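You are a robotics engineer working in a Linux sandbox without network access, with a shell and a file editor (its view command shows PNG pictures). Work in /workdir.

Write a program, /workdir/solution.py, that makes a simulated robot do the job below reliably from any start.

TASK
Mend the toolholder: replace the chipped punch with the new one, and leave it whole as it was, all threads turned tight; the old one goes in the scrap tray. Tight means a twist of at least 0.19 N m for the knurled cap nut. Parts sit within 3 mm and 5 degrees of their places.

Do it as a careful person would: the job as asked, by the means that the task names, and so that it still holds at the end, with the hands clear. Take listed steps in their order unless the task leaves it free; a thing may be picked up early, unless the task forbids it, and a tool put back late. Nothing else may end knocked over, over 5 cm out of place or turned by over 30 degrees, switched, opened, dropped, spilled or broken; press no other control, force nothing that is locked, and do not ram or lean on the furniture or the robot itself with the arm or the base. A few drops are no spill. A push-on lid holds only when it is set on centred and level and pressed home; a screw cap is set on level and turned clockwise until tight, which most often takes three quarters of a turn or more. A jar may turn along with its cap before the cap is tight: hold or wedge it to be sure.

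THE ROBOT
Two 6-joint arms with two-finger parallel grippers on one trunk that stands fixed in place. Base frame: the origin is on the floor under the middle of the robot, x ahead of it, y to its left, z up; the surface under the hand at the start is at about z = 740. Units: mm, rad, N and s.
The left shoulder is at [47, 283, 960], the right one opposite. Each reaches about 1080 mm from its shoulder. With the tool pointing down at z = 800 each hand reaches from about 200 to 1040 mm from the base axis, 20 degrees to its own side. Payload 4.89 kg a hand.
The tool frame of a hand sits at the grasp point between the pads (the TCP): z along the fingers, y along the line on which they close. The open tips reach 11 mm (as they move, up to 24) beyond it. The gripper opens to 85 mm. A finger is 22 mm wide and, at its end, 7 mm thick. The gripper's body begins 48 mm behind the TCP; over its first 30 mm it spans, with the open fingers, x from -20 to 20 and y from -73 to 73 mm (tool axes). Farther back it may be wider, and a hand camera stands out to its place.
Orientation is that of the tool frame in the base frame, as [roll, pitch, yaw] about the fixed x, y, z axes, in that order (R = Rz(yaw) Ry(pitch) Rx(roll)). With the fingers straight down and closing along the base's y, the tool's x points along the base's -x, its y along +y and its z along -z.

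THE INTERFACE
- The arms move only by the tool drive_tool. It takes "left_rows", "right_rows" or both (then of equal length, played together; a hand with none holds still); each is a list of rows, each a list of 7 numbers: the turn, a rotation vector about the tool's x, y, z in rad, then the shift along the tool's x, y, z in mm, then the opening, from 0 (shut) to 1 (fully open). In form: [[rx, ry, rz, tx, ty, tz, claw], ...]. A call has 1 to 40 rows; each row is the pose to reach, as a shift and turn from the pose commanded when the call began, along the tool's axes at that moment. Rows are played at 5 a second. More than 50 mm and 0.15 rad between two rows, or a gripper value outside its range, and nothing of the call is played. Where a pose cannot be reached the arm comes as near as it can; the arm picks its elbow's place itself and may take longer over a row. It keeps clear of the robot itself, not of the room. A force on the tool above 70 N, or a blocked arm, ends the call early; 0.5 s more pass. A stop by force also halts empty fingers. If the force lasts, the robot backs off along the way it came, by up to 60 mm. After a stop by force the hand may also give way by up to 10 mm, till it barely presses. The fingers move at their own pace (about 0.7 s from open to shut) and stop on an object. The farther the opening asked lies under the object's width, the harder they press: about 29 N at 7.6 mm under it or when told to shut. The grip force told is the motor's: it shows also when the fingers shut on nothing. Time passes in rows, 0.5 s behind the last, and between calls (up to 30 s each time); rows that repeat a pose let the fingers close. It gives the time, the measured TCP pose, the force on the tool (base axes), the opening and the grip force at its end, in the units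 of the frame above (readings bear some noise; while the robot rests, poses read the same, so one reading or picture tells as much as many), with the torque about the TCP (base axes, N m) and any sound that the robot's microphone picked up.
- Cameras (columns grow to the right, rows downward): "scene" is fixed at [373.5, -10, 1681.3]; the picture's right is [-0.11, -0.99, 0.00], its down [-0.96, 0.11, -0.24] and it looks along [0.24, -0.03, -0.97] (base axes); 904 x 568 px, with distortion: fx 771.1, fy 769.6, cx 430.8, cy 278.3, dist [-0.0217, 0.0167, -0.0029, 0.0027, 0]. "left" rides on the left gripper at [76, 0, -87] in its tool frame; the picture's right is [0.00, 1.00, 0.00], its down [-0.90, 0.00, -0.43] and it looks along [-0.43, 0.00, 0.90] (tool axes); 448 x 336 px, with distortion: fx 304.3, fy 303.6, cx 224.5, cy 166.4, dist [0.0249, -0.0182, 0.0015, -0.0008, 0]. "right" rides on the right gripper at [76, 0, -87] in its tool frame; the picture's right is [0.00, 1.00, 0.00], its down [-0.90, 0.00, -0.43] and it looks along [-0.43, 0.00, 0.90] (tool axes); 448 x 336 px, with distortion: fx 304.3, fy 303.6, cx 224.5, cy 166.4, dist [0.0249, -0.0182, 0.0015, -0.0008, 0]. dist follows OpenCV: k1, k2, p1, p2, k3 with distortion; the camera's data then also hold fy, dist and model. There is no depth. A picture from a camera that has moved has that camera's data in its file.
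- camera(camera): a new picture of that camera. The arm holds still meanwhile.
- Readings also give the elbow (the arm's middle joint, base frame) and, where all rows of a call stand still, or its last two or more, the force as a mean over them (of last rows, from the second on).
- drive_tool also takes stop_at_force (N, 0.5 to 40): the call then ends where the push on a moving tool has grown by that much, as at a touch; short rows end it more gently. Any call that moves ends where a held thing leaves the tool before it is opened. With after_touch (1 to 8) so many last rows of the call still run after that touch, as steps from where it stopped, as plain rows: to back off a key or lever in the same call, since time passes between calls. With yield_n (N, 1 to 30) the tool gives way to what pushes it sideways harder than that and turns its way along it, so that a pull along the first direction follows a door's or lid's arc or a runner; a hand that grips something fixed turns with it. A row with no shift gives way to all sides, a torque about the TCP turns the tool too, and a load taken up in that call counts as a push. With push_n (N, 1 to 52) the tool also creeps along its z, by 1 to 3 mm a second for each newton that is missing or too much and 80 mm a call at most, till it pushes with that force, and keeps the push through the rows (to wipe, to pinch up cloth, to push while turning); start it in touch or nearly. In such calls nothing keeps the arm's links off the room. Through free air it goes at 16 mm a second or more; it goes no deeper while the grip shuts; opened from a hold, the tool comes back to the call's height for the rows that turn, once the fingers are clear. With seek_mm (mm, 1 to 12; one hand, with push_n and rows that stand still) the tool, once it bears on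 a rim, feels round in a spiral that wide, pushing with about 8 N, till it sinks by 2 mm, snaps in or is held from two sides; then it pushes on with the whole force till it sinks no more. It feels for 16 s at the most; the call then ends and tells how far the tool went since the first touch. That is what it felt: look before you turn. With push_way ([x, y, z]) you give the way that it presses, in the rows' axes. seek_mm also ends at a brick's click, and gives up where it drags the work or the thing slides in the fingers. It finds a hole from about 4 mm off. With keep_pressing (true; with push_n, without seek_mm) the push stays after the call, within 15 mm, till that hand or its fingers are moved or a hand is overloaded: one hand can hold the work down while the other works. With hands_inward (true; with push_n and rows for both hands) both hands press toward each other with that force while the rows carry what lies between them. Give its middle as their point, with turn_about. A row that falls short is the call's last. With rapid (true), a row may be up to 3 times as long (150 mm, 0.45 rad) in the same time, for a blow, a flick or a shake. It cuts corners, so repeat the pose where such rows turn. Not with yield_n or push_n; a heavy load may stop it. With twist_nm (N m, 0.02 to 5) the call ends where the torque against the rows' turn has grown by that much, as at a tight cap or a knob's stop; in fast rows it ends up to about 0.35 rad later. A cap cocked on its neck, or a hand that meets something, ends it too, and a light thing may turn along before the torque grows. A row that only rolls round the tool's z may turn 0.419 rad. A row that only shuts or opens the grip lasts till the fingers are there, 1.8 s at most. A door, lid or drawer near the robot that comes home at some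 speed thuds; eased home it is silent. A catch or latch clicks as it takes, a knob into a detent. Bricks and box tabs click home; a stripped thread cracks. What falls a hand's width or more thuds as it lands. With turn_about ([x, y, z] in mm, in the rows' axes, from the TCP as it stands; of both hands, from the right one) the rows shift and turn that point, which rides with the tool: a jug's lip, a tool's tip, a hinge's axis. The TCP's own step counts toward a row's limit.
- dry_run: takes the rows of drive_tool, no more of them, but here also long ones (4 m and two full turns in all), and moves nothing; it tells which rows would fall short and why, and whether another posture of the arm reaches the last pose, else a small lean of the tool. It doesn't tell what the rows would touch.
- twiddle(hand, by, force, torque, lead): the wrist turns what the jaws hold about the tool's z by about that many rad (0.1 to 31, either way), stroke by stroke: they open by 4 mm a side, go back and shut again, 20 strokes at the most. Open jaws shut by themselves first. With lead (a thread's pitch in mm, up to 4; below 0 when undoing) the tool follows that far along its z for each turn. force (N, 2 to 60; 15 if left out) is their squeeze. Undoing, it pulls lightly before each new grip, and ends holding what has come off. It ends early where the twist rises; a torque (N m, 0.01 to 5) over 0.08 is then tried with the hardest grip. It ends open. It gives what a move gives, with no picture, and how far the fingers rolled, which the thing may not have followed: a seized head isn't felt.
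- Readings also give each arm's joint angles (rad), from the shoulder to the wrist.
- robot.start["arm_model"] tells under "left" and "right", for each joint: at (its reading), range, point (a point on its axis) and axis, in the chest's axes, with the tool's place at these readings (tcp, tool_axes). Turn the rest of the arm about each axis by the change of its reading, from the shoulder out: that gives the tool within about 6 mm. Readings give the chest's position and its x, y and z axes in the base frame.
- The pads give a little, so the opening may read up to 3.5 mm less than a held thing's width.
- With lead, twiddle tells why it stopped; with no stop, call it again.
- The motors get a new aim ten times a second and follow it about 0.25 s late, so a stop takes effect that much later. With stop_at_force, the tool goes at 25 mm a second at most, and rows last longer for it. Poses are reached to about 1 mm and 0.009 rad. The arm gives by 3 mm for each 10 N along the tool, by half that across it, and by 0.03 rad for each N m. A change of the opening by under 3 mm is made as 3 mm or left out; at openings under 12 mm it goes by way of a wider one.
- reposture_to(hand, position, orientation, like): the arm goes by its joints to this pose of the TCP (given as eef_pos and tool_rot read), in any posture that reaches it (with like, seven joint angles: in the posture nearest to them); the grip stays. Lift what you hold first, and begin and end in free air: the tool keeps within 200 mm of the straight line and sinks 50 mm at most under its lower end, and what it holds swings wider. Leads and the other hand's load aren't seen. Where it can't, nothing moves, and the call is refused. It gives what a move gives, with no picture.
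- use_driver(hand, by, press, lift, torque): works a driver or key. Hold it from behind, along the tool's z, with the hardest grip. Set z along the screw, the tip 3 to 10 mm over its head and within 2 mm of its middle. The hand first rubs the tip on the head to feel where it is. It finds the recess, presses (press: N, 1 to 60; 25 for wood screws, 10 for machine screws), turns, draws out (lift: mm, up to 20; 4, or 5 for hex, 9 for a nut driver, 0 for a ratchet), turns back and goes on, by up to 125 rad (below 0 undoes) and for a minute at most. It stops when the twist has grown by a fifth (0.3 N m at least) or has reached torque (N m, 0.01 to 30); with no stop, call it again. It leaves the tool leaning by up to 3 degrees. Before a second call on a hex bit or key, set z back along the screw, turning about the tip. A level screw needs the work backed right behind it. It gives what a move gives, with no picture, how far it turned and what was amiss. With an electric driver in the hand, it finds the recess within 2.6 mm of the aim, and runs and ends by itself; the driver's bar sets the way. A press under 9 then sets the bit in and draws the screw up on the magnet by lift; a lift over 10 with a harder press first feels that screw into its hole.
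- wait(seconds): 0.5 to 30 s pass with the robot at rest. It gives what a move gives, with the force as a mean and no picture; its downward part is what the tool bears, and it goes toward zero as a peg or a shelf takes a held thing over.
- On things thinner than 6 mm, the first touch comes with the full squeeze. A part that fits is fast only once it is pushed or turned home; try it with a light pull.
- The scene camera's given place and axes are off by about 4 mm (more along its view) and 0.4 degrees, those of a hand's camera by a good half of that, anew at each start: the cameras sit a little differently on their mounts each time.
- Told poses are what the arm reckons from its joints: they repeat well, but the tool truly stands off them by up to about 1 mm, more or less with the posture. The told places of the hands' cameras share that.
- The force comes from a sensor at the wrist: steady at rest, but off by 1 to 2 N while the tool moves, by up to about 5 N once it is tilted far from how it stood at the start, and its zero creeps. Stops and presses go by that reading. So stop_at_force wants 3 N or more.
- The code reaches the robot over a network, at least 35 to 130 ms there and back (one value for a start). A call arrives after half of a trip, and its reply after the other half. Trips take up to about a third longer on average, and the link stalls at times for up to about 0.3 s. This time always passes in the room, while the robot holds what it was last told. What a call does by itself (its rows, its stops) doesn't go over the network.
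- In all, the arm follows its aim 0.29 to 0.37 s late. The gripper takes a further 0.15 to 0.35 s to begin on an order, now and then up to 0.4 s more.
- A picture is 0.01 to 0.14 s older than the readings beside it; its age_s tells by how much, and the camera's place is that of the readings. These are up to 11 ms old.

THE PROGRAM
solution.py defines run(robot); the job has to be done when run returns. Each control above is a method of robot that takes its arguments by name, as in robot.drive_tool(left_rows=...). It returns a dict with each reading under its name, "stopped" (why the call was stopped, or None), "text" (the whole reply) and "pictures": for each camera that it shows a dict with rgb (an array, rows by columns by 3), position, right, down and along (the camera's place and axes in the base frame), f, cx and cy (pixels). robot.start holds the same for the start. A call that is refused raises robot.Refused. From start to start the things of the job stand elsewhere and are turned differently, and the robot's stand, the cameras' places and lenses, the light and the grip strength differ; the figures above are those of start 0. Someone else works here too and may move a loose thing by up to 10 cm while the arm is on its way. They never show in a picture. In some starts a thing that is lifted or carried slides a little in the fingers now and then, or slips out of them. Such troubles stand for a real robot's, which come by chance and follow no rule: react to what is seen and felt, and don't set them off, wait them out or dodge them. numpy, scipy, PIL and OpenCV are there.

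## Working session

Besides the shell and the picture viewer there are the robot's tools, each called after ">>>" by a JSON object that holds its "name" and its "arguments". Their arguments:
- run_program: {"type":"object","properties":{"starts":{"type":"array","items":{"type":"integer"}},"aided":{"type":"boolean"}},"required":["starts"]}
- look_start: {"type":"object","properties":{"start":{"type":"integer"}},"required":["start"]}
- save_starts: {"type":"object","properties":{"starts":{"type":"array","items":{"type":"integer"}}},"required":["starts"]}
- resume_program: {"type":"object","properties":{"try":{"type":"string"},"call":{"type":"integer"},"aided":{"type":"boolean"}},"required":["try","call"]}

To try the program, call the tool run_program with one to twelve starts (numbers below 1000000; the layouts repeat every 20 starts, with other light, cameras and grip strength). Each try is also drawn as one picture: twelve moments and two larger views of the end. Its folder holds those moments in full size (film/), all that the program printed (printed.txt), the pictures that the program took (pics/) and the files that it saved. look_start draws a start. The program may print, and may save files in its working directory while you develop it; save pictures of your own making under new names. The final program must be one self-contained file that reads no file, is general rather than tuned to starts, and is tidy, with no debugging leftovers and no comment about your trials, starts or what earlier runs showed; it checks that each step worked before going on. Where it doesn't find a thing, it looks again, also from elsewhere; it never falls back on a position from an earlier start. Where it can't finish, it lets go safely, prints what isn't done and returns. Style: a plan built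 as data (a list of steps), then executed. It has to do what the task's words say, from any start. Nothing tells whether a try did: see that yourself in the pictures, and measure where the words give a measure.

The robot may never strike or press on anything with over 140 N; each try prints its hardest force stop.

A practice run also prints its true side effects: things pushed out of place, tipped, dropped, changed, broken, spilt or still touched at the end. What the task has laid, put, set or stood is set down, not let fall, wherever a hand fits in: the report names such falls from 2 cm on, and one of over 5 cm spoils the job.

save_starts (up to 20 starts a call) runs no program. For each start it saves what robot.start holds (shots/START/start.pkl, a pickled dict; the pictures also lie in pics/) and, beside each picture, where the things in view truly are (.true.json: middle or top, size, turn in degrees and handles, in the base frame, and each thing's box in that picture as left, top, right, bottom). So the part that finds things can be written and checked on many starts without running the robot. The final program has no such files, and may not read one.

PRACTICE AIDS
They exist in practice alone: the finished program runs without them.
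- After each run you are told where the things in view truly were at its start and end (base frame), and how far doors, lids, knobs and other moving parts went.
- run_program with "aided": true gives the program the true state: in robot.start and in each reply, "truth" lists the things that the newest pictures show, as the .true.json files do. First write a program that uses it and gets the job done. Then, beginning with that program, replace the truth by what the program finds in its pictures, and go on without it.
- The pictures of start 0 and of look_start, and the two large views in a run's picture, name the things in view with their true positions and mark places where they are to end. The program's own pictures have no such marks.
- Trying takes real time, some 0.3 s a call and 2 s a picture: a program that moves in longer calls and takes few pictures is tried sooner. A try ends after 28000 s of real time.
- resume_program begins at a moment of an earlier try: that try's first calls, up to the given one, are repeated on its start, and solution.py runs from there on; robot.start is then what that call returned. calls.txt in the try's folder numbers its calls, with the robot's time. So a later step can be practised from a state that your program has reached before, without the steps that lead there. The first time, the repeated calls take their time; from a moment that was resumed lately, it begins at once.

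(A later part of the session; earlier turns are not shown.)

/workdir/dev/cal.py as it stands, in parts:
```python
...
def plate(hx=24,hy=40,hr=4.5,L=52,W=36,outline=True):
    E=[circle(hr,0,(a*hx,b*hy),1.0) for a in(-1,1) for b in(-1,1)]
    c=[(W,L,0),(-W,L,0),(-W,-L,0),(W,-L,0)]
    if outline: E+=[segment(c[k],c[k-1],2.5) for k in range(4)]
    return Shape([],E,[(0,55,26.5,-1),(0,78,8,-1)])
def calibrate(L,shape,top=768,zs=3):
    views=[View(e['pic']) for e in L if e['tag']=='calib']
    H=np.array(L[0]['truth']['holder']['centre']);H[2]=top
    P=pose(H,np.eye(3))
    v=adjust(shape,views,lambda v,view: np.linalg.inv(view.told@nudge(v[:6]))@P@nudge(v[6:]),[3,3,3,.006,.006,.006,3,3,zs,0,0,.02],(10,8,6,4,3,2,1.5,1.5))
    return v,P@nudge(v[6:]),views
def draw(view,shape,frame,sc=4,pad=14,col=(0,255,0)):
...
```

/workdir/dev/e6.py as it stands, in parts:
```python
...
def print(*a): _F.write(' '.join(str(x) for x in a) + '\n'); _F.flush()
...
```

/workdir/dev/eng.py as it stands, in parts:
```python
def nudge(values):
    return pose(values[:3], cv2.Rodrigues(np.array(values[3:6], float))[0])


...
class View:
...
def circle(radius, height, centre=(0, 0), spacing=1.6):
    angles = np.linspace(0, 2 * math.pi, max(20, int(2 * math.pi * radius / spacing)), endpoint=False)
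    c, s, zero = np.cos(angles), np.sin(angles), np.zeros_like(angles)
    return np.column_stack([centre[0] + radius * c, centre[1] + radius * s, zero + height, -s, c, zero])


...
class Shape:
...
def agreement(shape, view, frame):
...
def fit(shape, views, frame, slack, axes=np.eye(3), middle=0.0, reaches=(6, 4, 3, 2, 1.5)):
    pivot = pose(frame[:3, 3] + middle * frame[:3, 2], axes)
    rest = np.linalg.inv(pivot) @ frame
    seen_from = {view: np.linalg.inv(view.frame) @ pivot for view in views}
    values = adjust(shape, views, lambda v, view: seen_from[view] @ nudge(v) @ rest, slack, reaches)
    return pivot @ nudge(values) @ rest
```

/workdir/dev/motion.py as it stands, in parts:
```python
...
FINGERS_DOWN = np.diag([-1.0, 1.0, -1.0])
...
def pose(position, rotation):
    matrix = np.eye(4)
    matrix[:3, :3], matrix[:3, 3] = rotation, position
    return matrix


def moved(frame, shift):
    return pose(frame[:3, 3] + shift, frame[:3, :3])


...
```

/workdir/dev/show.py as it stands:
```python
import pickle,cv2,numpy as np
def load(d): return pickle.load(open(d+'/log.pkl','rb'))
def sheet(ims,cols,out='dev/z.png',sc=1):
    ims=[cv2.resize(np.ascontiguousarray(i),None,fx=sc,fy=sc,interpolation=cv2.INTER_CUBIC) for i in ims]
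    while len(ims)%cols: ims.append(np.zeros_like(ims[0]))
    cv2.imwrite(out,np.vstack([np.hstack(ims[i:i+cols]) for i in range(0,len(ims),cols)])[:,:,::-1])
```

View /workdir/dev/z.png

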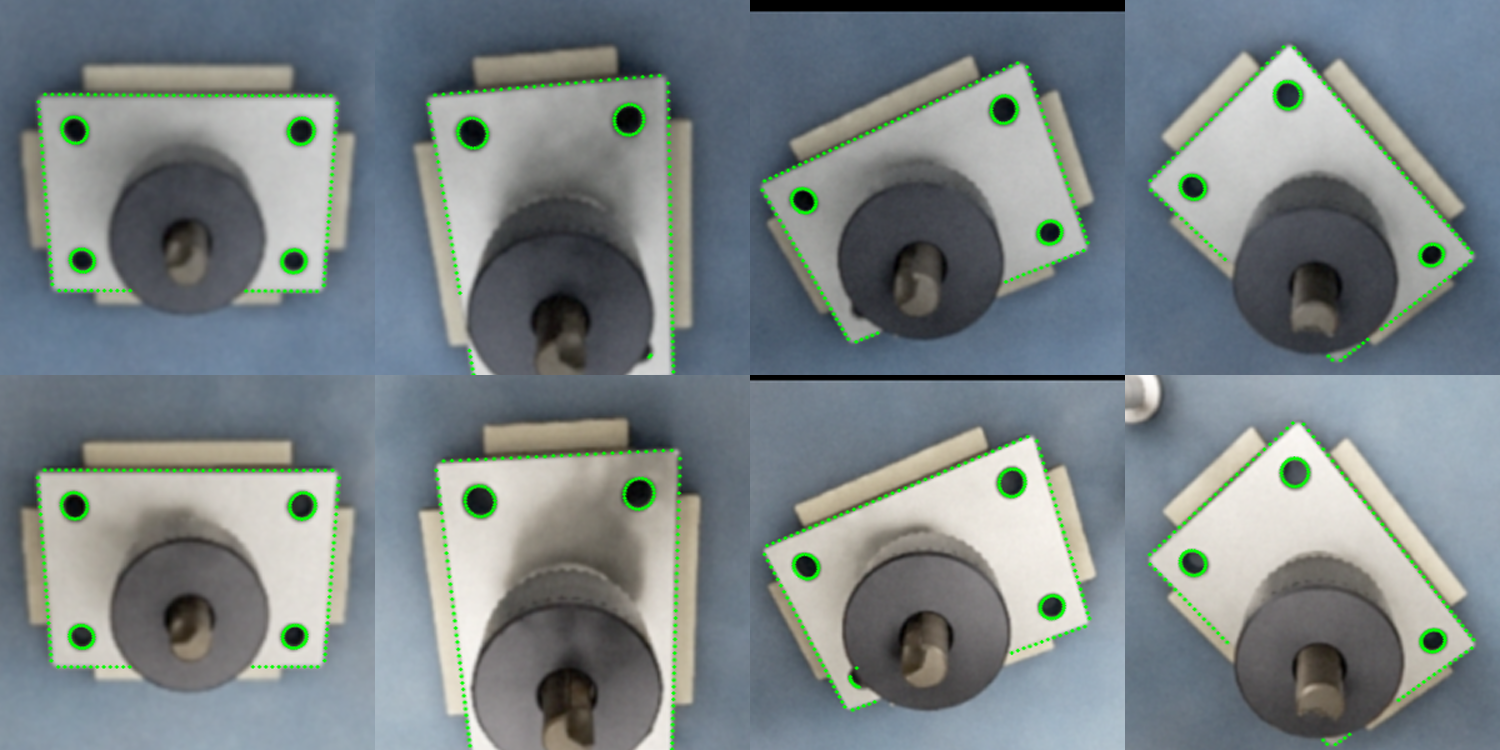

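```bash
cd /workdir; cat > dev/parts.py <<'E'
import sys,glob; sys.path.insert(0,'dev')
from cal import *
def body(rings,circles,screens=()): return Shape(rings,[circle(r,z,spacing=1.2) for r,z in circles],screens)
SH=dict(
 new=body([(0,8,10.5,-1),(8,74,6,-1)],[(10.5,0),(10.5,8),(6,8),(6,38),(5.8,74)]),
 old=body([(0,8,10.5,-1),(8,74,6,-1)],[(10.5,0),(10.5,8),(6,8),(6,38),(5.8,74)]),
 sleeve=body([(0,30,10.5,6.5)],[(10.5,0),(10.5,30),(6.5,30),(6.5,0)]),
 washer=body([(0,8,15.5,7)],[(15.5,0),(15.5,8),(7,8),(7,0)]),
 nut=body([(0,28,24.5,17),(28,33,24.5,7.5)],[(24.5,0),(24.3,32),(7.5,33),(17,0)]))
HT=dict(new=74,old=74,sleeve=30,washer=8,nut=33)
def prepared(d):
    L=load(d); sh=plate(L=51.7,W=35.7)
    v,P,views=calibrate(L,sh,768,0.01)
    for e in L:
        if e['cam']=='left':
            e['view']=View(e['pic'],nudge(v[:6]))
    M=np.mean([np.linalg.inv(e['pose'])@e['view'].frame for e in L if e['cam']=='left'],0)
    M[:3,:3]=Rot.from_matrix(M[:3,:3]).as_matrix()
    return L,P,M
def which(e):
    for n,w in dict(nut=49,washer=31,sleeve=21,old=12,new=12).items():
        if n in e['truth'] and abs(e['width']-w)<2.5 and np.linalg.norm(np.array(e['truth'][n]['centre'])-e['pose'][:3,3])<40: return n
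if __name__=='__main__':
    ims=[];ims2=[]; R={}
    for d in sorted(glob.glob('runs/00[78]_*')):
        if d.endswith('t7'): continue
        L,P,M=prepared(d); off=P[:3,3]-[*L[0]['truth']['holder']['centre'][:2],768]
        for i,e in enumerate(L):
            if e['tag'] in('hover','lifted','carried'):
                n=which(e)
                if not n: continue
                v=e['view']; T=v.frame@np.linalg.inv(M)
                g=dict(nut=30,washer=25,sleeve=44,old=66,new=66)[n]
                F=T@pose([0,0,g],FINGERS_DOWN)
                G=fit(SH[n],[v],F,[3,.5,3,0.005,.1,0],T[:3,:3],HT[n]/2)
                Q=np.linalg.inv(T)@G
                tc=(np.linalg.inv(T)@[*(e['truth'][n]['centre']+off),1])[:3]
                R.setdefault('hand '+n,[]).append([*(Q[:3,3]+Q[:3,2]*HT[n]/2-tc),math.degrees(Q[0,2]),agreement(SH[n],v,G)[0]])
                if d[-2:] in('t9','t5') and e['tag']=='hover': ims.append(draw(v,SH[n],G))
            if e['tag']=='find' and L[i+1]['tag']=='find':
                n=which(L[i+2])
                if not n: continue
                c=np.array(e['truth'][n]['centre'])+off
                F=pose([*c[:2],752],np.eye(3)); vs=[e['view'],L[i+1]['view']]
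                G=fit(SH[n],vs,moved(F,[1.5,-1.5,0]),[3,3,3,.1,.1,0],middle=HT[n]/2)
                G1=fit(SH[n],vs[:1],moved(F,[1.5,-1.5,0]),[3,3,0,0,0,0],middle=HT[n]/2)
                R.setdefault('find '+n,[]).append([*(G[:3,3]+G[:3,2]*HT[n]/2-F[:3,3]-[0,0,HT[n]/2]),*np.degrees(G[:2,2]),*(G1-F)[:2,3],agreement(SH[n],vs[0],G)[0]])
                if d[-2:] in('t9',): ims2+=[draw(w,SH[n],G,pad=8) for w in vs]
    for k,a in R.items(): a=np.array(a); print(k,len(a),'mean',a.mean(0).round(2),'sd',a.std(0).round(2))
    sheet(ims+ims2[:8],4,sc=1.2)
E
python3 dev/parts.py
```

```text
hand nut 30 mean [-0.02  0.15 -3.88  1.74  0.72] sd [0.49 0.44 0.7  0.81 0.04]
hand washer 30 mean [-2.65  0.07  1.44  4.19  0.8 ] sd [0.77 0.34 0.74 2.82 0.06]
hand sleeve 30 mean [-0.88  0.05 -1.04  1.14  0.79] sd [0.55 0.34 0.76 0.66 0.02]
hand old 21 mean [-2.24  0.15  1.3  -2.2   0.7 ] sd [1.29 0.4  1.25 1.75 0.05]
find new 11 mean [0.16 0.23 1.78 0.   0.05 0.91 0.15 0.84] sd [0.18 0.22 0.67 0.12 0.12 0.26 0.26 0.02]
hand new 10 mean [-2.75  0.18  1.97 -3.43  0.71] sd [1.63 0.27 0.8  1.72 0.03]
find sleeve 10 mean [ 0.27  0.09  1.28 -0.05  0.43  0.7  -0.13  0.87] sd [0.36 0.44 0.52 0.41 0.2  0.4  0.49 0.01]
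find washer 10 mean [ 0.05  0.04  1.3   2.87  2.74  0.62 -0.01  0.91] sd [0.4  0.34 0.42 0.51 0.54 0.39 0.34 0.01]
find nut 11 mean [0.57 0.45 1.71 0.21 0.91 1.03 0.19 0.81] sd [0.32 0.33 0.47 0.79 0.46 0.39 0.31 0.02]
```

View /workdir/dev/z.png

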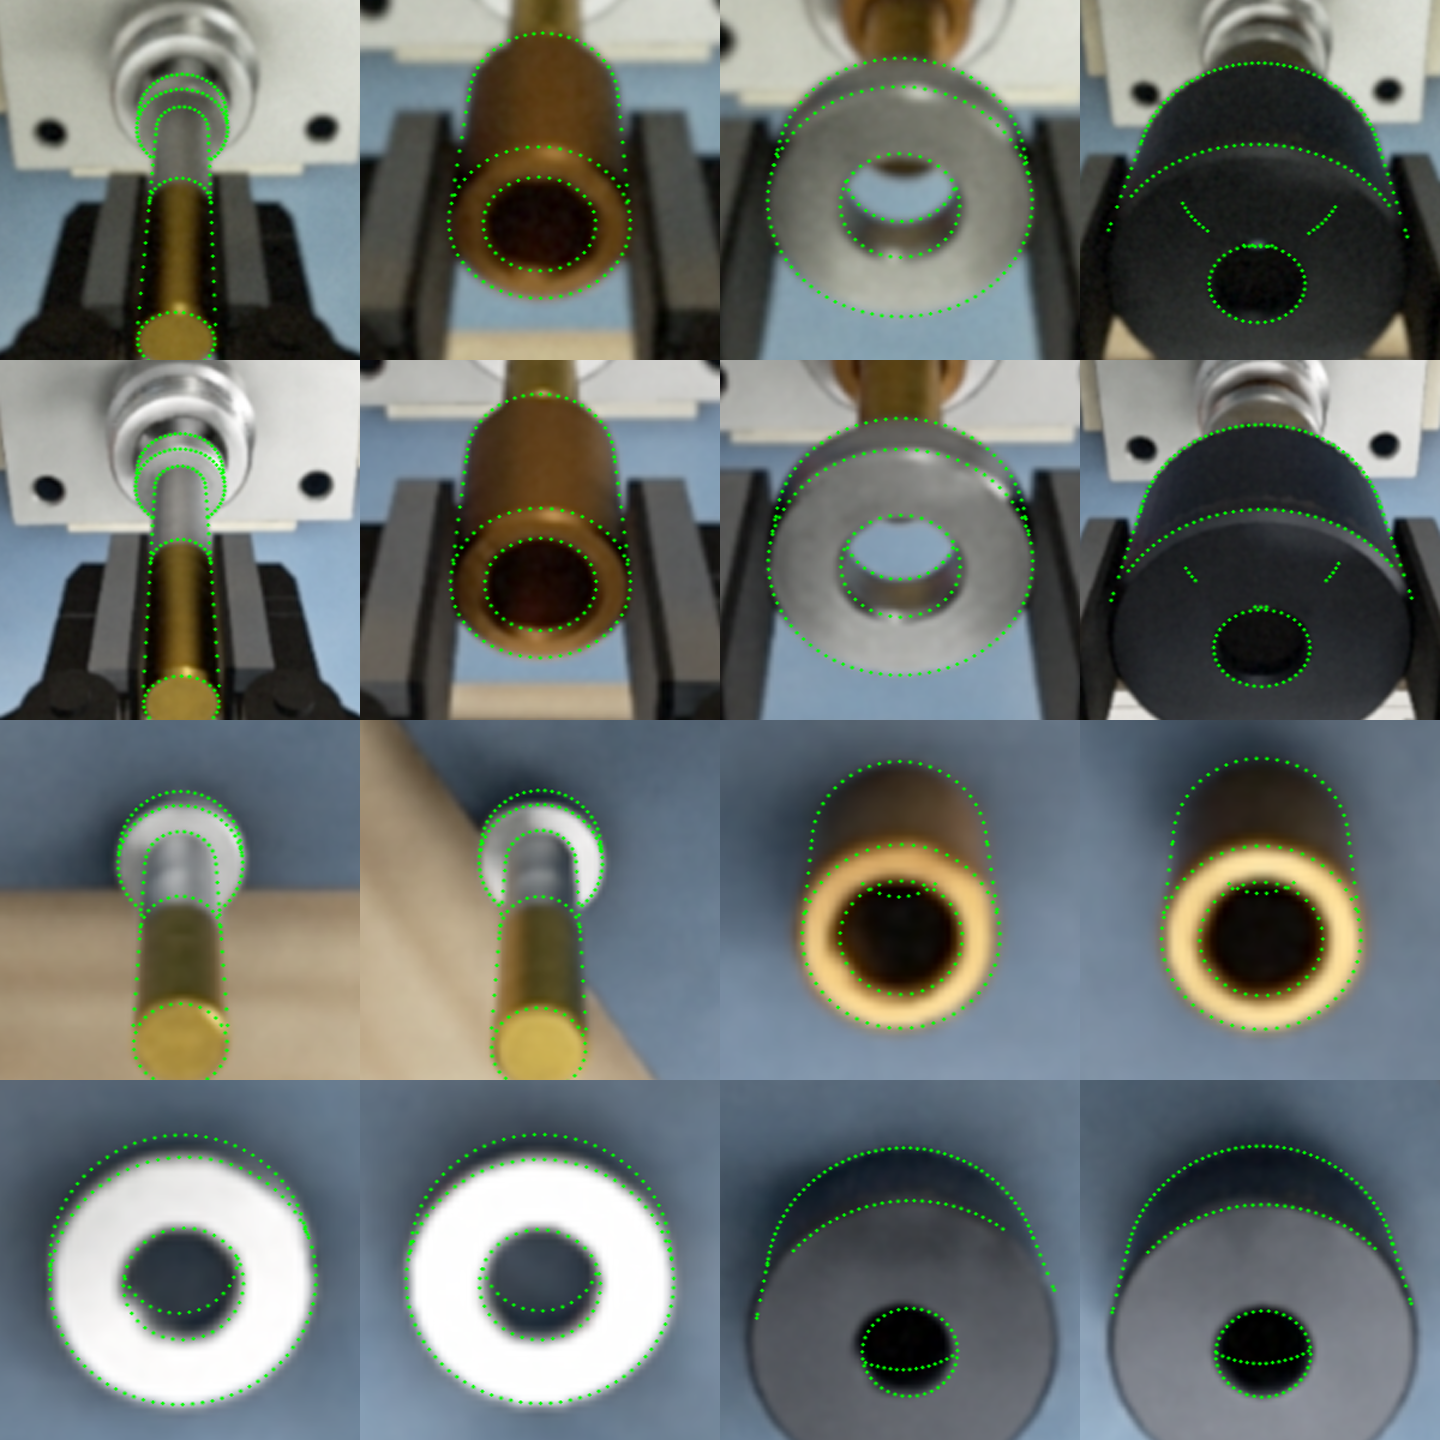

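```bash
cd /workdir && ls -la . dev runs && cat dev/motion.py
```

```text
.:
total 40
drwxr-xr-x  7 agent agent  4096 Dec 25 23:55 .
drwxr-xr-x 22 root  root   4096 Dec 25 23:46 ..
drwxr-xr-x  2 agent agent  4096 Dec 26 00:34 dev
drwxr-xr-x  2 agent agent  4096 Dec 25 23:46 pics
drwxr-xr-x 19 agent agent  4096 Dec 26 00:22 runs
drwxr-xr-x 22 agent agent  4096 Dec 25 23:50 shots
-rw-r--r--  1 agent agent 10526 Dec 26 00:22 solution.py
drwxr-xr-x  3 agent agent  4096 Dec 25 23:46 start0

dev:
total 11960
drwxr-xr-x 2 agent agent    4096 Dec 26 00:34 .
drwxr-xr-x 7 agent agent    4096 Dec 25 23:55 ..
-rw-r--r-- 1 agent agent    2345 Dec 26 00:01 base.py
-rw-r--r-- 1 agent agent    2276 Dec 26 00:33 cal.py
-rw-r--r-- 1 agent agent     690 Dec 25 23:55 e1.py
-rw-r--r-- 1 agent agent    1064 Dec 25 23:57 e2.py
-rw-r--r-- 1 agent agent    2362 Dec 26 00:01 e3.py
-rw-r--r-- 1 agent agent    2199 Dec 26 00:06 e4.py
-rw-r--r-- 1 agent agent    4869 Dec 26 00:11 e5.py
-rw-r--r-- 1 agent agent    5789 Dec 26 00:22 e6.py
-rw-r--r-- 1 agent agent    7407 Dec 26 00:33 eng.py
-rw-r--r-- 1 agent agent     820 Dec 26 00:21 ev.py
-rw-r--r-- 1 agent agent 2428022 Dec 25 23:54 m0.png
-rw-r--r-- 1 agent agent 2483473 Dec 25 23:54 m1.png
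-rw-r--r-- 1 agent agent 2490015 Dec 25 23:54 m2.png
-rw-r--r-- 1 agent agent  884669 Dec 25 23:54 m3.png
-rw-r--r-- 1 agent agent     607 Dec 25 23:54 mont.py
-rw-r--r-- 1 agent agent    4737 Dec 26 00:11 motion.py
-rw-r--r-- 1 agent agent    2941 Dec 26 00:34 parts.py
-rw-r--r-- 1 agent agent     395 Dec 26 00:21 show.py
-rw-r--r-- 1 agent agent     790 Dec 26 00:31 t.py
-rw-r--r-- 1 agent agent     563 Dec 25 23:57 tile.py
-rw-r--r-- 1 agent agent    1478 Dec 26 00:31 view0.py
-rw-r--r-- 1 agent agent 2132996 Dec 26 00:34 z.png
-rw-r--r-- 1 agent agent 1726371 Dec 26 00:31 z2.png

runs:
total 76
drwxr-xr-x 19 agent agent 4096 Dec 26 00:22 .
drwxr-xr-x  7 agent agent 4096 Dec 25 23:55 ..
drwxr-xr-x  3 agent agent 4096 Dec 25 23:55 002_start18
drwxr-xr-x  4 agent agent 4096 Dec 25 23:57 003_start0
drwxr-xr-x  4 agent agent 4096 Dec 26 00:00 004_start0
drwxr-xr-x  4 agent agent 4096 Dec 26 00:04 005_start0
drwxr-xr-x  4 agent agent 4096 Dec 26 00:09 006_start0
drwxr-xr-x  4 agent agent 4096 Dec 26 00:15 007_start1
drwxr-xr-x  4 agent agent 4096 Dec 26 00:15 007_start10
drwxr-xr-x  4 agent agent 4096 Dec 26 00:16 007_start4
drwxr-xr-x  4 agent agent 4096 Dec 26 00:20 008_start11
drwxr-xr-x  4 agent agent 4096 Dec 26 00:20 008_start12
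drwxr-xr-x  4 agent agent 4096 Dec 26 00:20 008_start2
drwxr-xr-x  4 agent agent 4096 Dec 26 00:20 008_start5
drwxr-xr-x  4 agent agent 4096 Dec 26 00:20 008_start6
drwxr-xr-x  4 agent agent 4096 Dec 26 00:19 008_start7
drwxr-xr-x  4 agent agent 4096 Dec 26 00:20 008_start8
drwxr-xr-x  4 agent agent 4096 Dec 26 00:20 008_start9
drwxr-xr-x  4 agent agent 4096 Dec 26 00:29 009_start1
import math
import numpy as np
import cv2
from scipy.spatial.transform import Rotation as Rot

UP = np.array([0.0, 0.0, 1.0])
FINGERS_DOWN = np.diag([-1.0, 1.0, -1.0])
FULL_OPEN = 85.0
WRIST_LIMIT = 2.95


def pose(position, rotation):
    matrix = np.eye(4)
    matrix[:3, :3], matrix[:3, 3] = rotation, position
    return matrix


def moved(frame, shift):
    return pose(frame[:3, 3] + shift, frame[:3, :3])


def turn(axis, angle):
    return Rot.from_euler(axis, angle).as_matrix()


def reach_of_tips(opening):
    return float(np.interp(opening, [0, 12, 21, 31, 40, 49, 65, 85], [23.8, 24.2, 23.9, 23.4, 22.3, 20.9, 17.5, 10.6]))


class Arm:
    def __init__(self, robot, side):
        self.robot, self.side = robot, side
        self.sign = 1 if side == 'left' else -1
        self.read(robot.start)
        self.aim = self.pose.copy()
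        self.opening = min(self.width, FULL_OPEN)

    def read(self, reply):
        side = self.side
        self.reply = reply
        self.pose = pose(reply[side + '_eef_pos'], Rot.from_euler('xyz', reply[side + '_tool_rot']).as_matrix())
        self.force = np.array(reply.get(side + '_mean force', reply[side + '_force']), float)
        self.twist = reply[side + '_ft_torque'][2]
        self.width = reply[side + '_width']
        self.stopped = reply['stopped']

    def bearing(self, frame):
        wrist = frame[:3, 3] - 242 * frame[:3, 2] - [60, 420 * self.sign, 960]
        across = math.hypot(wrist[0], wrist[1])
        return math.atan2(wrist[1], wrist[0]) + self.sign * math.asin(min(1.0, 134 / across))

    def wrist_angles(self, frame):
        bearing = self.bearing(frame)
        local = turn('z', -bearing) @ frame[:3, :3] @ FINGERS_DOWN
        return np.array([bearing, *Rot.from_matrix(local).as_euler('YXZ')])

    def line(self, start, goal, step=45.0, angle=0.14):
        a, b = self.wrist_angles(start), self.wrist_angles(goal)
        swing = np.abs(b - a)[1:3].sum() + abs(b[0] + b[3] - a[0] - a[3])
        count = max(1, math.ceil(np.linalg.norm(goal[:3, 3] - start[:3, 3]) / step), math.ceil(swing / angle))
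        frames = []
        for share in np.arange(1, count + 1) / count:
            w = a + share * (b - a)
            rotation = turn('z', w[0]) @ Rot.from_euler('YXZ', w[1:]).as_matrix() @ FINGERS_DOWN
            frames.append(pose(start[:3, 3] + share * (goal[:3, 3] - start[:3, 3]), rotation))
        return frames

    def play(self, frames, free=False, **options):
        for first in range(0, len(frames), 40):
            part, start = frames[first:first + 40], self.aim
            rows = []
            for frame in part:
                step = np.linalg.inv(start) @ frame
                rows.append([*Rot.from_matrix(step[:3, :3]).as_rotvec(), *step[:3, 3], self.opening / FULL_OPEN])
            self.read(self.robot.drive_tool(**{self.side + '_rows': np.array(rows).tolist()}, **options))
            self.aim = part[-1].copy()
            if self.stopped and "row's line" in self.stopped:
                way = part[-1][:3, 3] - start[:3, 3]
                share = (self.pose[:3, 3] - start[:3, 3]) @ way / max(way @ way, 1e-9)
                self.aim[:3, 3] = start[:3, 3] + share * way
            elif self.stopped or 'push_n' in options:
                self.aim = self.pose.copy()
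            if self.stopped:
                return False
        if free:
            error = Rot.from_matrix(self.pose[:3, :3] @ self.aim[:3, :3].T).as_rotvec()
            self.aim = pose(self.aim[:3, 3] + 0.25 * (self.pose[:3, 3] - self.aim[:3, 3]),
                            Rot.from_rotvec(0.25 * error).as_matrix() @ self.aim[:3, :3])
        return True

    def go(self, *goals, step=45.0, free=True, **options):
        frames = [self.aim]
        for goal in goals:
            frames += self.line(frames[-1], goal, step)
        return self.play(frames[1:], free, **options)

    def jaws(self, opening):
        self.opening = float(np.clip(opening, 0, FULL_OPEN))
        self.play([self.aim])

    def roll(self, angle, rise=0.0, step=0.4, **options):
        while abs(angle) > 1e-6:
            part = angle / math.ceil(abs(angle) / 6.2)
            count = math.ceil(abs(part) / step)
            rows = [[0, 0, -part * k / count, 0, 0, -rise * part / angle * k / count, self.opening / FULL_OPEN] for k in range(1, count + 1)]
            start = self.aim
            self.read(self.robot.drive_tool(**{self.side + '_rows': rows}, **options))
            self.aim = start @ pose([0, 0, -rise * part / angle], turn('z', -part))
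            if self.stopped or 'push_n' in options:
                self.aim = self.pose.copy()
                return
            rise -= rise * part / angle
            angle -= part
```

```bash
cd /workdir && cat dev/e5.py && cat dev/eng.py
```

```text
import pickle
LOG = []
NAMES = {'punch':'new','chipped punch':'old','knurled cap nut':'nut','thrust washer':'washer','clamping sleeve':'sleeve','toolholder':'holder','scrap tray':'tray'}
TRUE = {}
def upd(r):
    for t in r.get('truth', []):
        if t['name'] in NAMES: TRUE[NAMES[t['name']]] = t
def dn(p, yaw=0.): return pose(p, turn('z', yaw) @ FINGERS_DOWN)
def run(robot):
    try: job(robot)
    finally: pickle.dump(LOG, open('log.pkl', 'wb'))
def job(robot):
    A = Arm(robot, 'left'); B = Arm(robot, 'right'); upd(robot.start)
    def show(tag): print(tag, 't=%.0f' % A.reply['clock'], A.pose[:3, 3], 'e', (A.pose - A.aim)[:3, 3].round(1), 'F', A.force, 'tw', A.twist, 'w', A.width, (A.stopped or '')[:90])
    def look(tag, part=None, cam='left'):
        r = robot.camera(camera=cam); upd(r)
        LOG.append(dict(tag=tag, cam=cam, pic=r['pictures'][cam], pose=A.pose.copy(), width=A.width, truth=dict(TRUE), seen=[t['name'] for t in r['truth']]))
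        if part in TRUE:
            t = TRUE[part]; print('   ', tag, part, t['centre'], 'tilt', t['tilt'], 'in hand', (np.linalg.inv(A.pose) @ [*t['centre'], 1])[:3].round(1))
    H = np.array(TRUE['holder']['centre']); H[2] = 752
    B.go(dn([450, -520, 1080]))
    b = A.bearing(dn(H + [0, 0, 100]))
    for off, yaw in (([0, 0, 230], 0), ([0, 0, 140], b + 1.9), ([20, 0, 140], b), ([0, 0, 140], b - 1.9)):
        A.go(dn(H + off, yaw)); look('calib')
    look('scene', cam='scene')
    # unscrew
    A.opening = 60
    A.go(dn(H + [0, 0, 110], b - 2.85), dn(H + [0, 0, 66], b - 2.85)); show('at nut')
    z = 66
    for k in range(5):
        A.jaws(41); A.roll(5.7, 1.5 * 5.7 / 6.283); show('stroke')
        if k < 4:
            A.jaws(58); A.roll(-5.7)
    D = dict(nut=49, washer=31, sleeve=21, old=12, new=12)
    HT = dict(nut=33, washer=8, sleeve=30, old=74, new=74)
    GZ = dict(nut=30, washer=25, sleeve=44, old=66, new=66)
    SEAT = dict(nut=36, washer=56, sleeve=26, old=18, new=18)
    PARK = dict(nut=H + [-85, 90, 0], washer=H + [-90, 10, 0], sleeve=H + [-90, -60, 0], old=H + [10, -170, 4])
    def held(n): return abs(A.width - D[n]) < 2.5
    def out(n):
        g = GZ[n]
        if n != 'nut':
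            A.opening = D[n] + 14
            A.go(dn(H + [0, 0, 135])); look('stack')
            A.go(dn(H + [0, 0, SEAT[n] + g]), step=25); A.jaws(D[n] - 7.7)
        look('gripped', n)
        top = 52 if n == 'old' else 100
        A.go(pose(H + [0, 0, top + g], A.aim[:3, :3]), stop_at_force=10); show('lifted ' + n); look('lifted', n)
        if not held(n): return False
        P = PARK[n]
        A.go(dn([*P[:2], 752 + top + g]), dn(P + [0, 0, g + 6])); show('carried'); look('carried', n)
        if not held(n): return False
        A.go(dn(P + [0, 0, g - 4]), step=2, stop_at_force=4, free=False); show('down')
        A.jaws(D[n] + 14); A.go(dn(P + [0, 0, 130])); look('parked', n)
        return True
    def back(n):
        g = GZ[n]
        P = np.array(TRUE[n]['centre']); P[2] = 752
        A.opening = D[n] + 20
        A.go(dn(P + [0, 0, 135])); look('find', n)
        P = np.array(TRUE[n]['centre']); P[2] = 752
        A.go(dn(P + [0, 0, 125], 1.0)); look('find', n)
        P = np.array(TRUE[n]['centre']); P[2] = 752
        A.go(dn(P + [0, 0, 125]), dn(P + [0, 0, g]), step=30); A.jaws(D[n] - 7.7); look('gripped', n)
        top = 52 if n == 'new' else 100
        A.go(dn(P + [0, 0, g + top])); show('lifted ' + n)
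        if not held(n): look('lost', n); return False
        A.go(dn(H + [0, 0, g + top])); show('hover'); look('hover', n)
        if not held(n): return False
        A.go(dn(H + [0, 0, g + SEAT[n] - 3]), step=4, stop_at_force=6, free=False); show('in, off by %.1f' % (A.pose[2, 3] - 752 - g - SEAT[n])); look('inserted', n)
        if n != 'nut':
            A.jaws(D[n] + 14); A.go(dn(H + [0, 0, 135])); look('stack', n)
        return True
    for f, n in ((out, 'nut'), (out, 'washer'), (out, 'sleeve'), (out, 'old'), (back, 'new'), (back, 'sleeve'), (back, 'washer'), (back, 'nut')):
        for attempt in range(3):
            if f(n): break
            print('LOST', n); A.jaws(D[n] + 14); A.go(moved(A.aim, [0, 0, 900 - A.aim[2, 3]])); look('lost', n); look('scene', n, 'scene')
            if TRUE[n]['tilt'] > 5 or (f is out and np.linalg.norm(np.array(TRUE[n]['centre'][:2]) - H[:2]) > 5) or n == 'nut' and f is out: return
    A.jaws(58); A.roll(b + 2.85); A.go(dn(A.aim[:3, 3], b + 2.85))
    for k in range(7):
        A.jaws(41); z0 = A.aim[2, 3]
        A.roll(-5.7, 0, step=0.3, push_n=4, twist_nm=0.15); show('stroke')
        look('screwing', 'nut')
        if A.stopped: break
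        A.jaws(58); A.go(dn([*H[:2], A.aim[2, 3]], b - 2.85)); A.roll(5.7)
    for k in range(12):
        A.roll(-0.03); show('tight')
        if A.twist > 0.4: break
    A.jaws(70); A.go(moved(A.aim, [0, 0, 80])); look('end', 'nut')
def nudge(values):
    return pose(values[:3], cv2.Rodrigues(np.array(values[3:6], float))[0])


def apply(frame, points):
    return points @ frame[:3, :3].T + frame[:3, 3]


def sample(image, pixels):
    flat = np.asarray(pixels, np.float32).reshape(-1, 2)
    width = max(1, min(len(flat), 4096))
    padded = np.resize(flat, (max(1, -(-len(flat) // width)), width, 2))
    values = cv2.remap(image, padded, None, cv2.INTER_LINEAR, borderMode=cv2.BORDER_REPLICATE)
    return values.reshape(padded.size // 2, -1)[:len(flat)].reshape(pixels.shape[:-1] + image.shape[2:])


class View:
    def __init__(self, picture, mount=np.eye(4), balance=1.0):
        axes = np.column_stack([picture[key] for key in ('right', 'down', 'along')])
        self.told = pose(picture['position'], Rot.from_matrix(axes).as_matrix())
        self.frame = self.told @ mount
        self.focus = np.array([picture['f'], picture.get('fy', picture['f'])])
        self.centre = np.array([picture['cx'], picture['cy']])
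        self.dist = np.array(picture.get('dist', np.zeros(5)), float)
        self.rgb = cv2.GaussianBlur((np.asarray(picture['rgb']) / balance).astype(np.float32), (0, 0), 0.6)
        self.slopes = [cv2.Sobel(self.rgb, -1, 1 - k, k, scale=1 / 8) for k in (0, 1)]
        self.clear = np.zeros(self.rgb.shape[:2], np.float32)
        self.clear[3:-3, 3:-3] = 1

    def pixels(self, local):
        flat = (local[..., :2] / np.maximum(local[..., 2:], 1.0)).clip(-1.5, 1.5)
        x, y = flat[..., 0], flat[..., 1]
        k1, k2, p1, p2, k3 = self.dist
        r2 = x * x + y * y
        radial = 1 + r2 * (k1 + r2 * (k2 + r2 * k3))
        return np.stack([x * radial + 2 * p1 * x * y + p2 * (r2 + 2 * x * x),
                         y * radial + 2 * p2 * x * y + p1 * (r2 + 2 * y * y)], -1) * self.focus + self.centre

    def project(self, points):
        return self.pixels((points - self.frame[:3, 3]) @ self.frame[:3, :3])

    def sharpness(self, pixels, normals):
        sx, sy = (sample(slope, pixels) for slope in self.slopes)
        nx, ny = normals[..., :1], normals[..., 1:]
        across = ((sx * nx + sy * ny) ** 2).mean(-1)
        along = ((sx * ny - sy * nx) ** 2).mean(-1)
        grain = (1.2 + 0.022 * sample(self.rgb, pixels).mean(-1)) ** 2
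        return np.sqrt(across), across / (across + 4 * along + grain)


def circle(radius, height, centre=(0, 0), spacing=1.6):
    angles = np.linspace(0, 2 * math.pi, max(20, int(2 * math.pi * radius / spacing)), endpoint=False)
    c, s, zero = np.cos(angles), np.sin(angles), np.zeros_like(angles)
    return np.column_stack([centre[0] + radius * c, centre[1] + radius * s, zero + height, -s, c, zero])


def segment(a, b, spacing=1.6):
    a, b = np.array(a, float), np.array(b, float)
    length = np.linalg.norm(b - a)
    shares = np.linspace(0, 1, max(2, int(length / spacing)) + 2)[1:-1, None]
    return np.hstack([a + shares * (b - a), np.tile((b - a) / length, (len(shares), 1))])


class Shape:
    def __init__(self, rings, edges, screens=()):
        self.rings, self.edges, self.screens = list(rings), np.vstack(edges), list(screens)

    def hidden(self, points, eye):
        way = eye - points
        way /= np.linalg.norm(way, axis=1)[:, None]
        probes = points[:, None] + way[:, None] * np.geomspace(0.6, 90, 26)[:, None]
        radius, height = np.hypot(probes[..., 0], probes[..., 1]), probes[..., 2]
        inside = np.zeros(radius.shape, bool)
        for low, high, outer, inner in self.rings + self.screens:
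            inside |= (height > low + 0.1) & (height < high - 0.1) & (radius < outer - 0.1) & (radius > inner + 0.1)
        return inside.any(1)

    def outline(self, eye):
        edges = [self.edges]
        distance, bearing = math.hypot(eye[0], eye[1]), math.atan2(eye[1], eye[0])
        for low, high, outer, _ in self.rings:
            for side in (-1, 1) if distance > 1.5 * outer else ():
                angle = bearing + side * math.acos(outer / distance)
                x, y = outer * math.cos(angle), outer * math.sin(angle)
                edges.append(segment([x, y, low], [x, y, high], 1.6 * np.linalg.norm(eye) / distance))
        edges = np.vstack(edges)
        return edges[~self.hidden(edges[:, :3], eye)]


def traces(shape, view, placed):
    edges = shape.outline(np.linalg.inv(placed)[:3, 3])
    pixels = view.pixels(apply(placed, edges[:, :3]))
    tangents = view.pixels(apply(placed, edges[:, :3] + 0.1 * edges[:, 3:])) - pixels
    normals = tangents[:, ::-1] * [1, -1] / (np.linalg.norm(tangents, axis=1)[:, None] + 1e-9)
    seen = sample(view.clear, pixels) > 0.99
    return edges[seen, :3], pixels[seen], normals[seen], seen.mean()


def adjust(shape, views, placing, slack, reaches):
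    slack = np.array(slack, float)
    free = np.flatnonzero(slack)
    values = np.zeros(len(slack))
    for reach in reaches:
        rows, gaps, weights = [], [], []
        steps = np.arange(-reach - 0.5, reach + 0.6, 0.5)
        for view in views:
            points, pixels, normals, _ = traces(shape, view, placing(values, view))
            if len(points) < 5:
                continue
            strength, quality = view.sharpness(pixels[:, None] + steps[:, None] * normals[:, None], normals[:, None])
            peak = (strength[:, 1:-1] >= strength[:, :-2]) & (strength[:, 1:-1] >= strength[:, 2:])
            merit = peak * quality[:, 1:-1] * strength[:, 1:-1] ** 0.4 * np.exp(-0.5 * (steps[1:-1] / reach) ** 2)
            index, best = np.arange(len(points)), merit.argmax(1) + 1
            before, at, after = (strength[index, best + k] for k in (-1, 0, 1))
            gaps.append(steps[best] + (0.25 * (after - before) / np.maximum(2 * at - before - after, 1e-6)).clip(-0.3, 0.3))
            weights.append((merit.max(1) > 0) * quality[index, best] ** 2)
            shifted = [view.pixels(apply(placing(values + 1e-3 * slack * (np.arange(len(slack)) == k), view), points)) for k in free]
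            rows.append(np.column_stack([((other - pixels) * normals).sum(1) * 1e3 for other in shifted]))
        if not rows:
            break
        rows, gaps, weights = np.vstack(rows), np.concatenate(gaps), np.concatenate(weights)
        step, spread = np.zeros(len(free)), max(0.5, 0.3 * reach)
        for scale in (3, 1.5, 1, 1):
            weight = 0.25 * weights / (spread ** 2 + ((gaps - rows @ step) / scale) ** 2)
            step = np.linalg.solve(rows.T @ (weight[:, None] * rows) + np.eye(len(free)),
                                   rows.T @ (weight * gaps) - values[free] / slack[free])
        values[free] += step * slack[free]
    return values


def agreement(shape, view, frame):
    points, pixels, normals, share = traces(shape, view, np.linalg.inv(view.frame) @ frame)
    if len(points) < 10:
        return 0.0, 0.0
    steps = np.array([-0.6, 0, 0.6])
    strength, quality = view.sharpness(pixels[:, None] + steps[:, None] * normals[:, None], normals[:, None])
    return float(quality.max(1).mean()), share


def fit(shape, views, frame, slack, axes=np.eye(3), middle=0.0, reaches=(6, 4, 3, 2, 1.5)):
    pivot = pose(frame[:3, 3] + middle * frame[:3, 2], axes)
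    rest = np.linalg.inv(pivot) @ frame
    seen_from = {view: np.linalg.inv(view.frame) @ pivot for view in views}
    values = adjust(shape, views, lambda v, view: seen_from[view] @ nudge(v) @ rest, slack, reaches)
    return pivot @ nudge(values) @ rest
```

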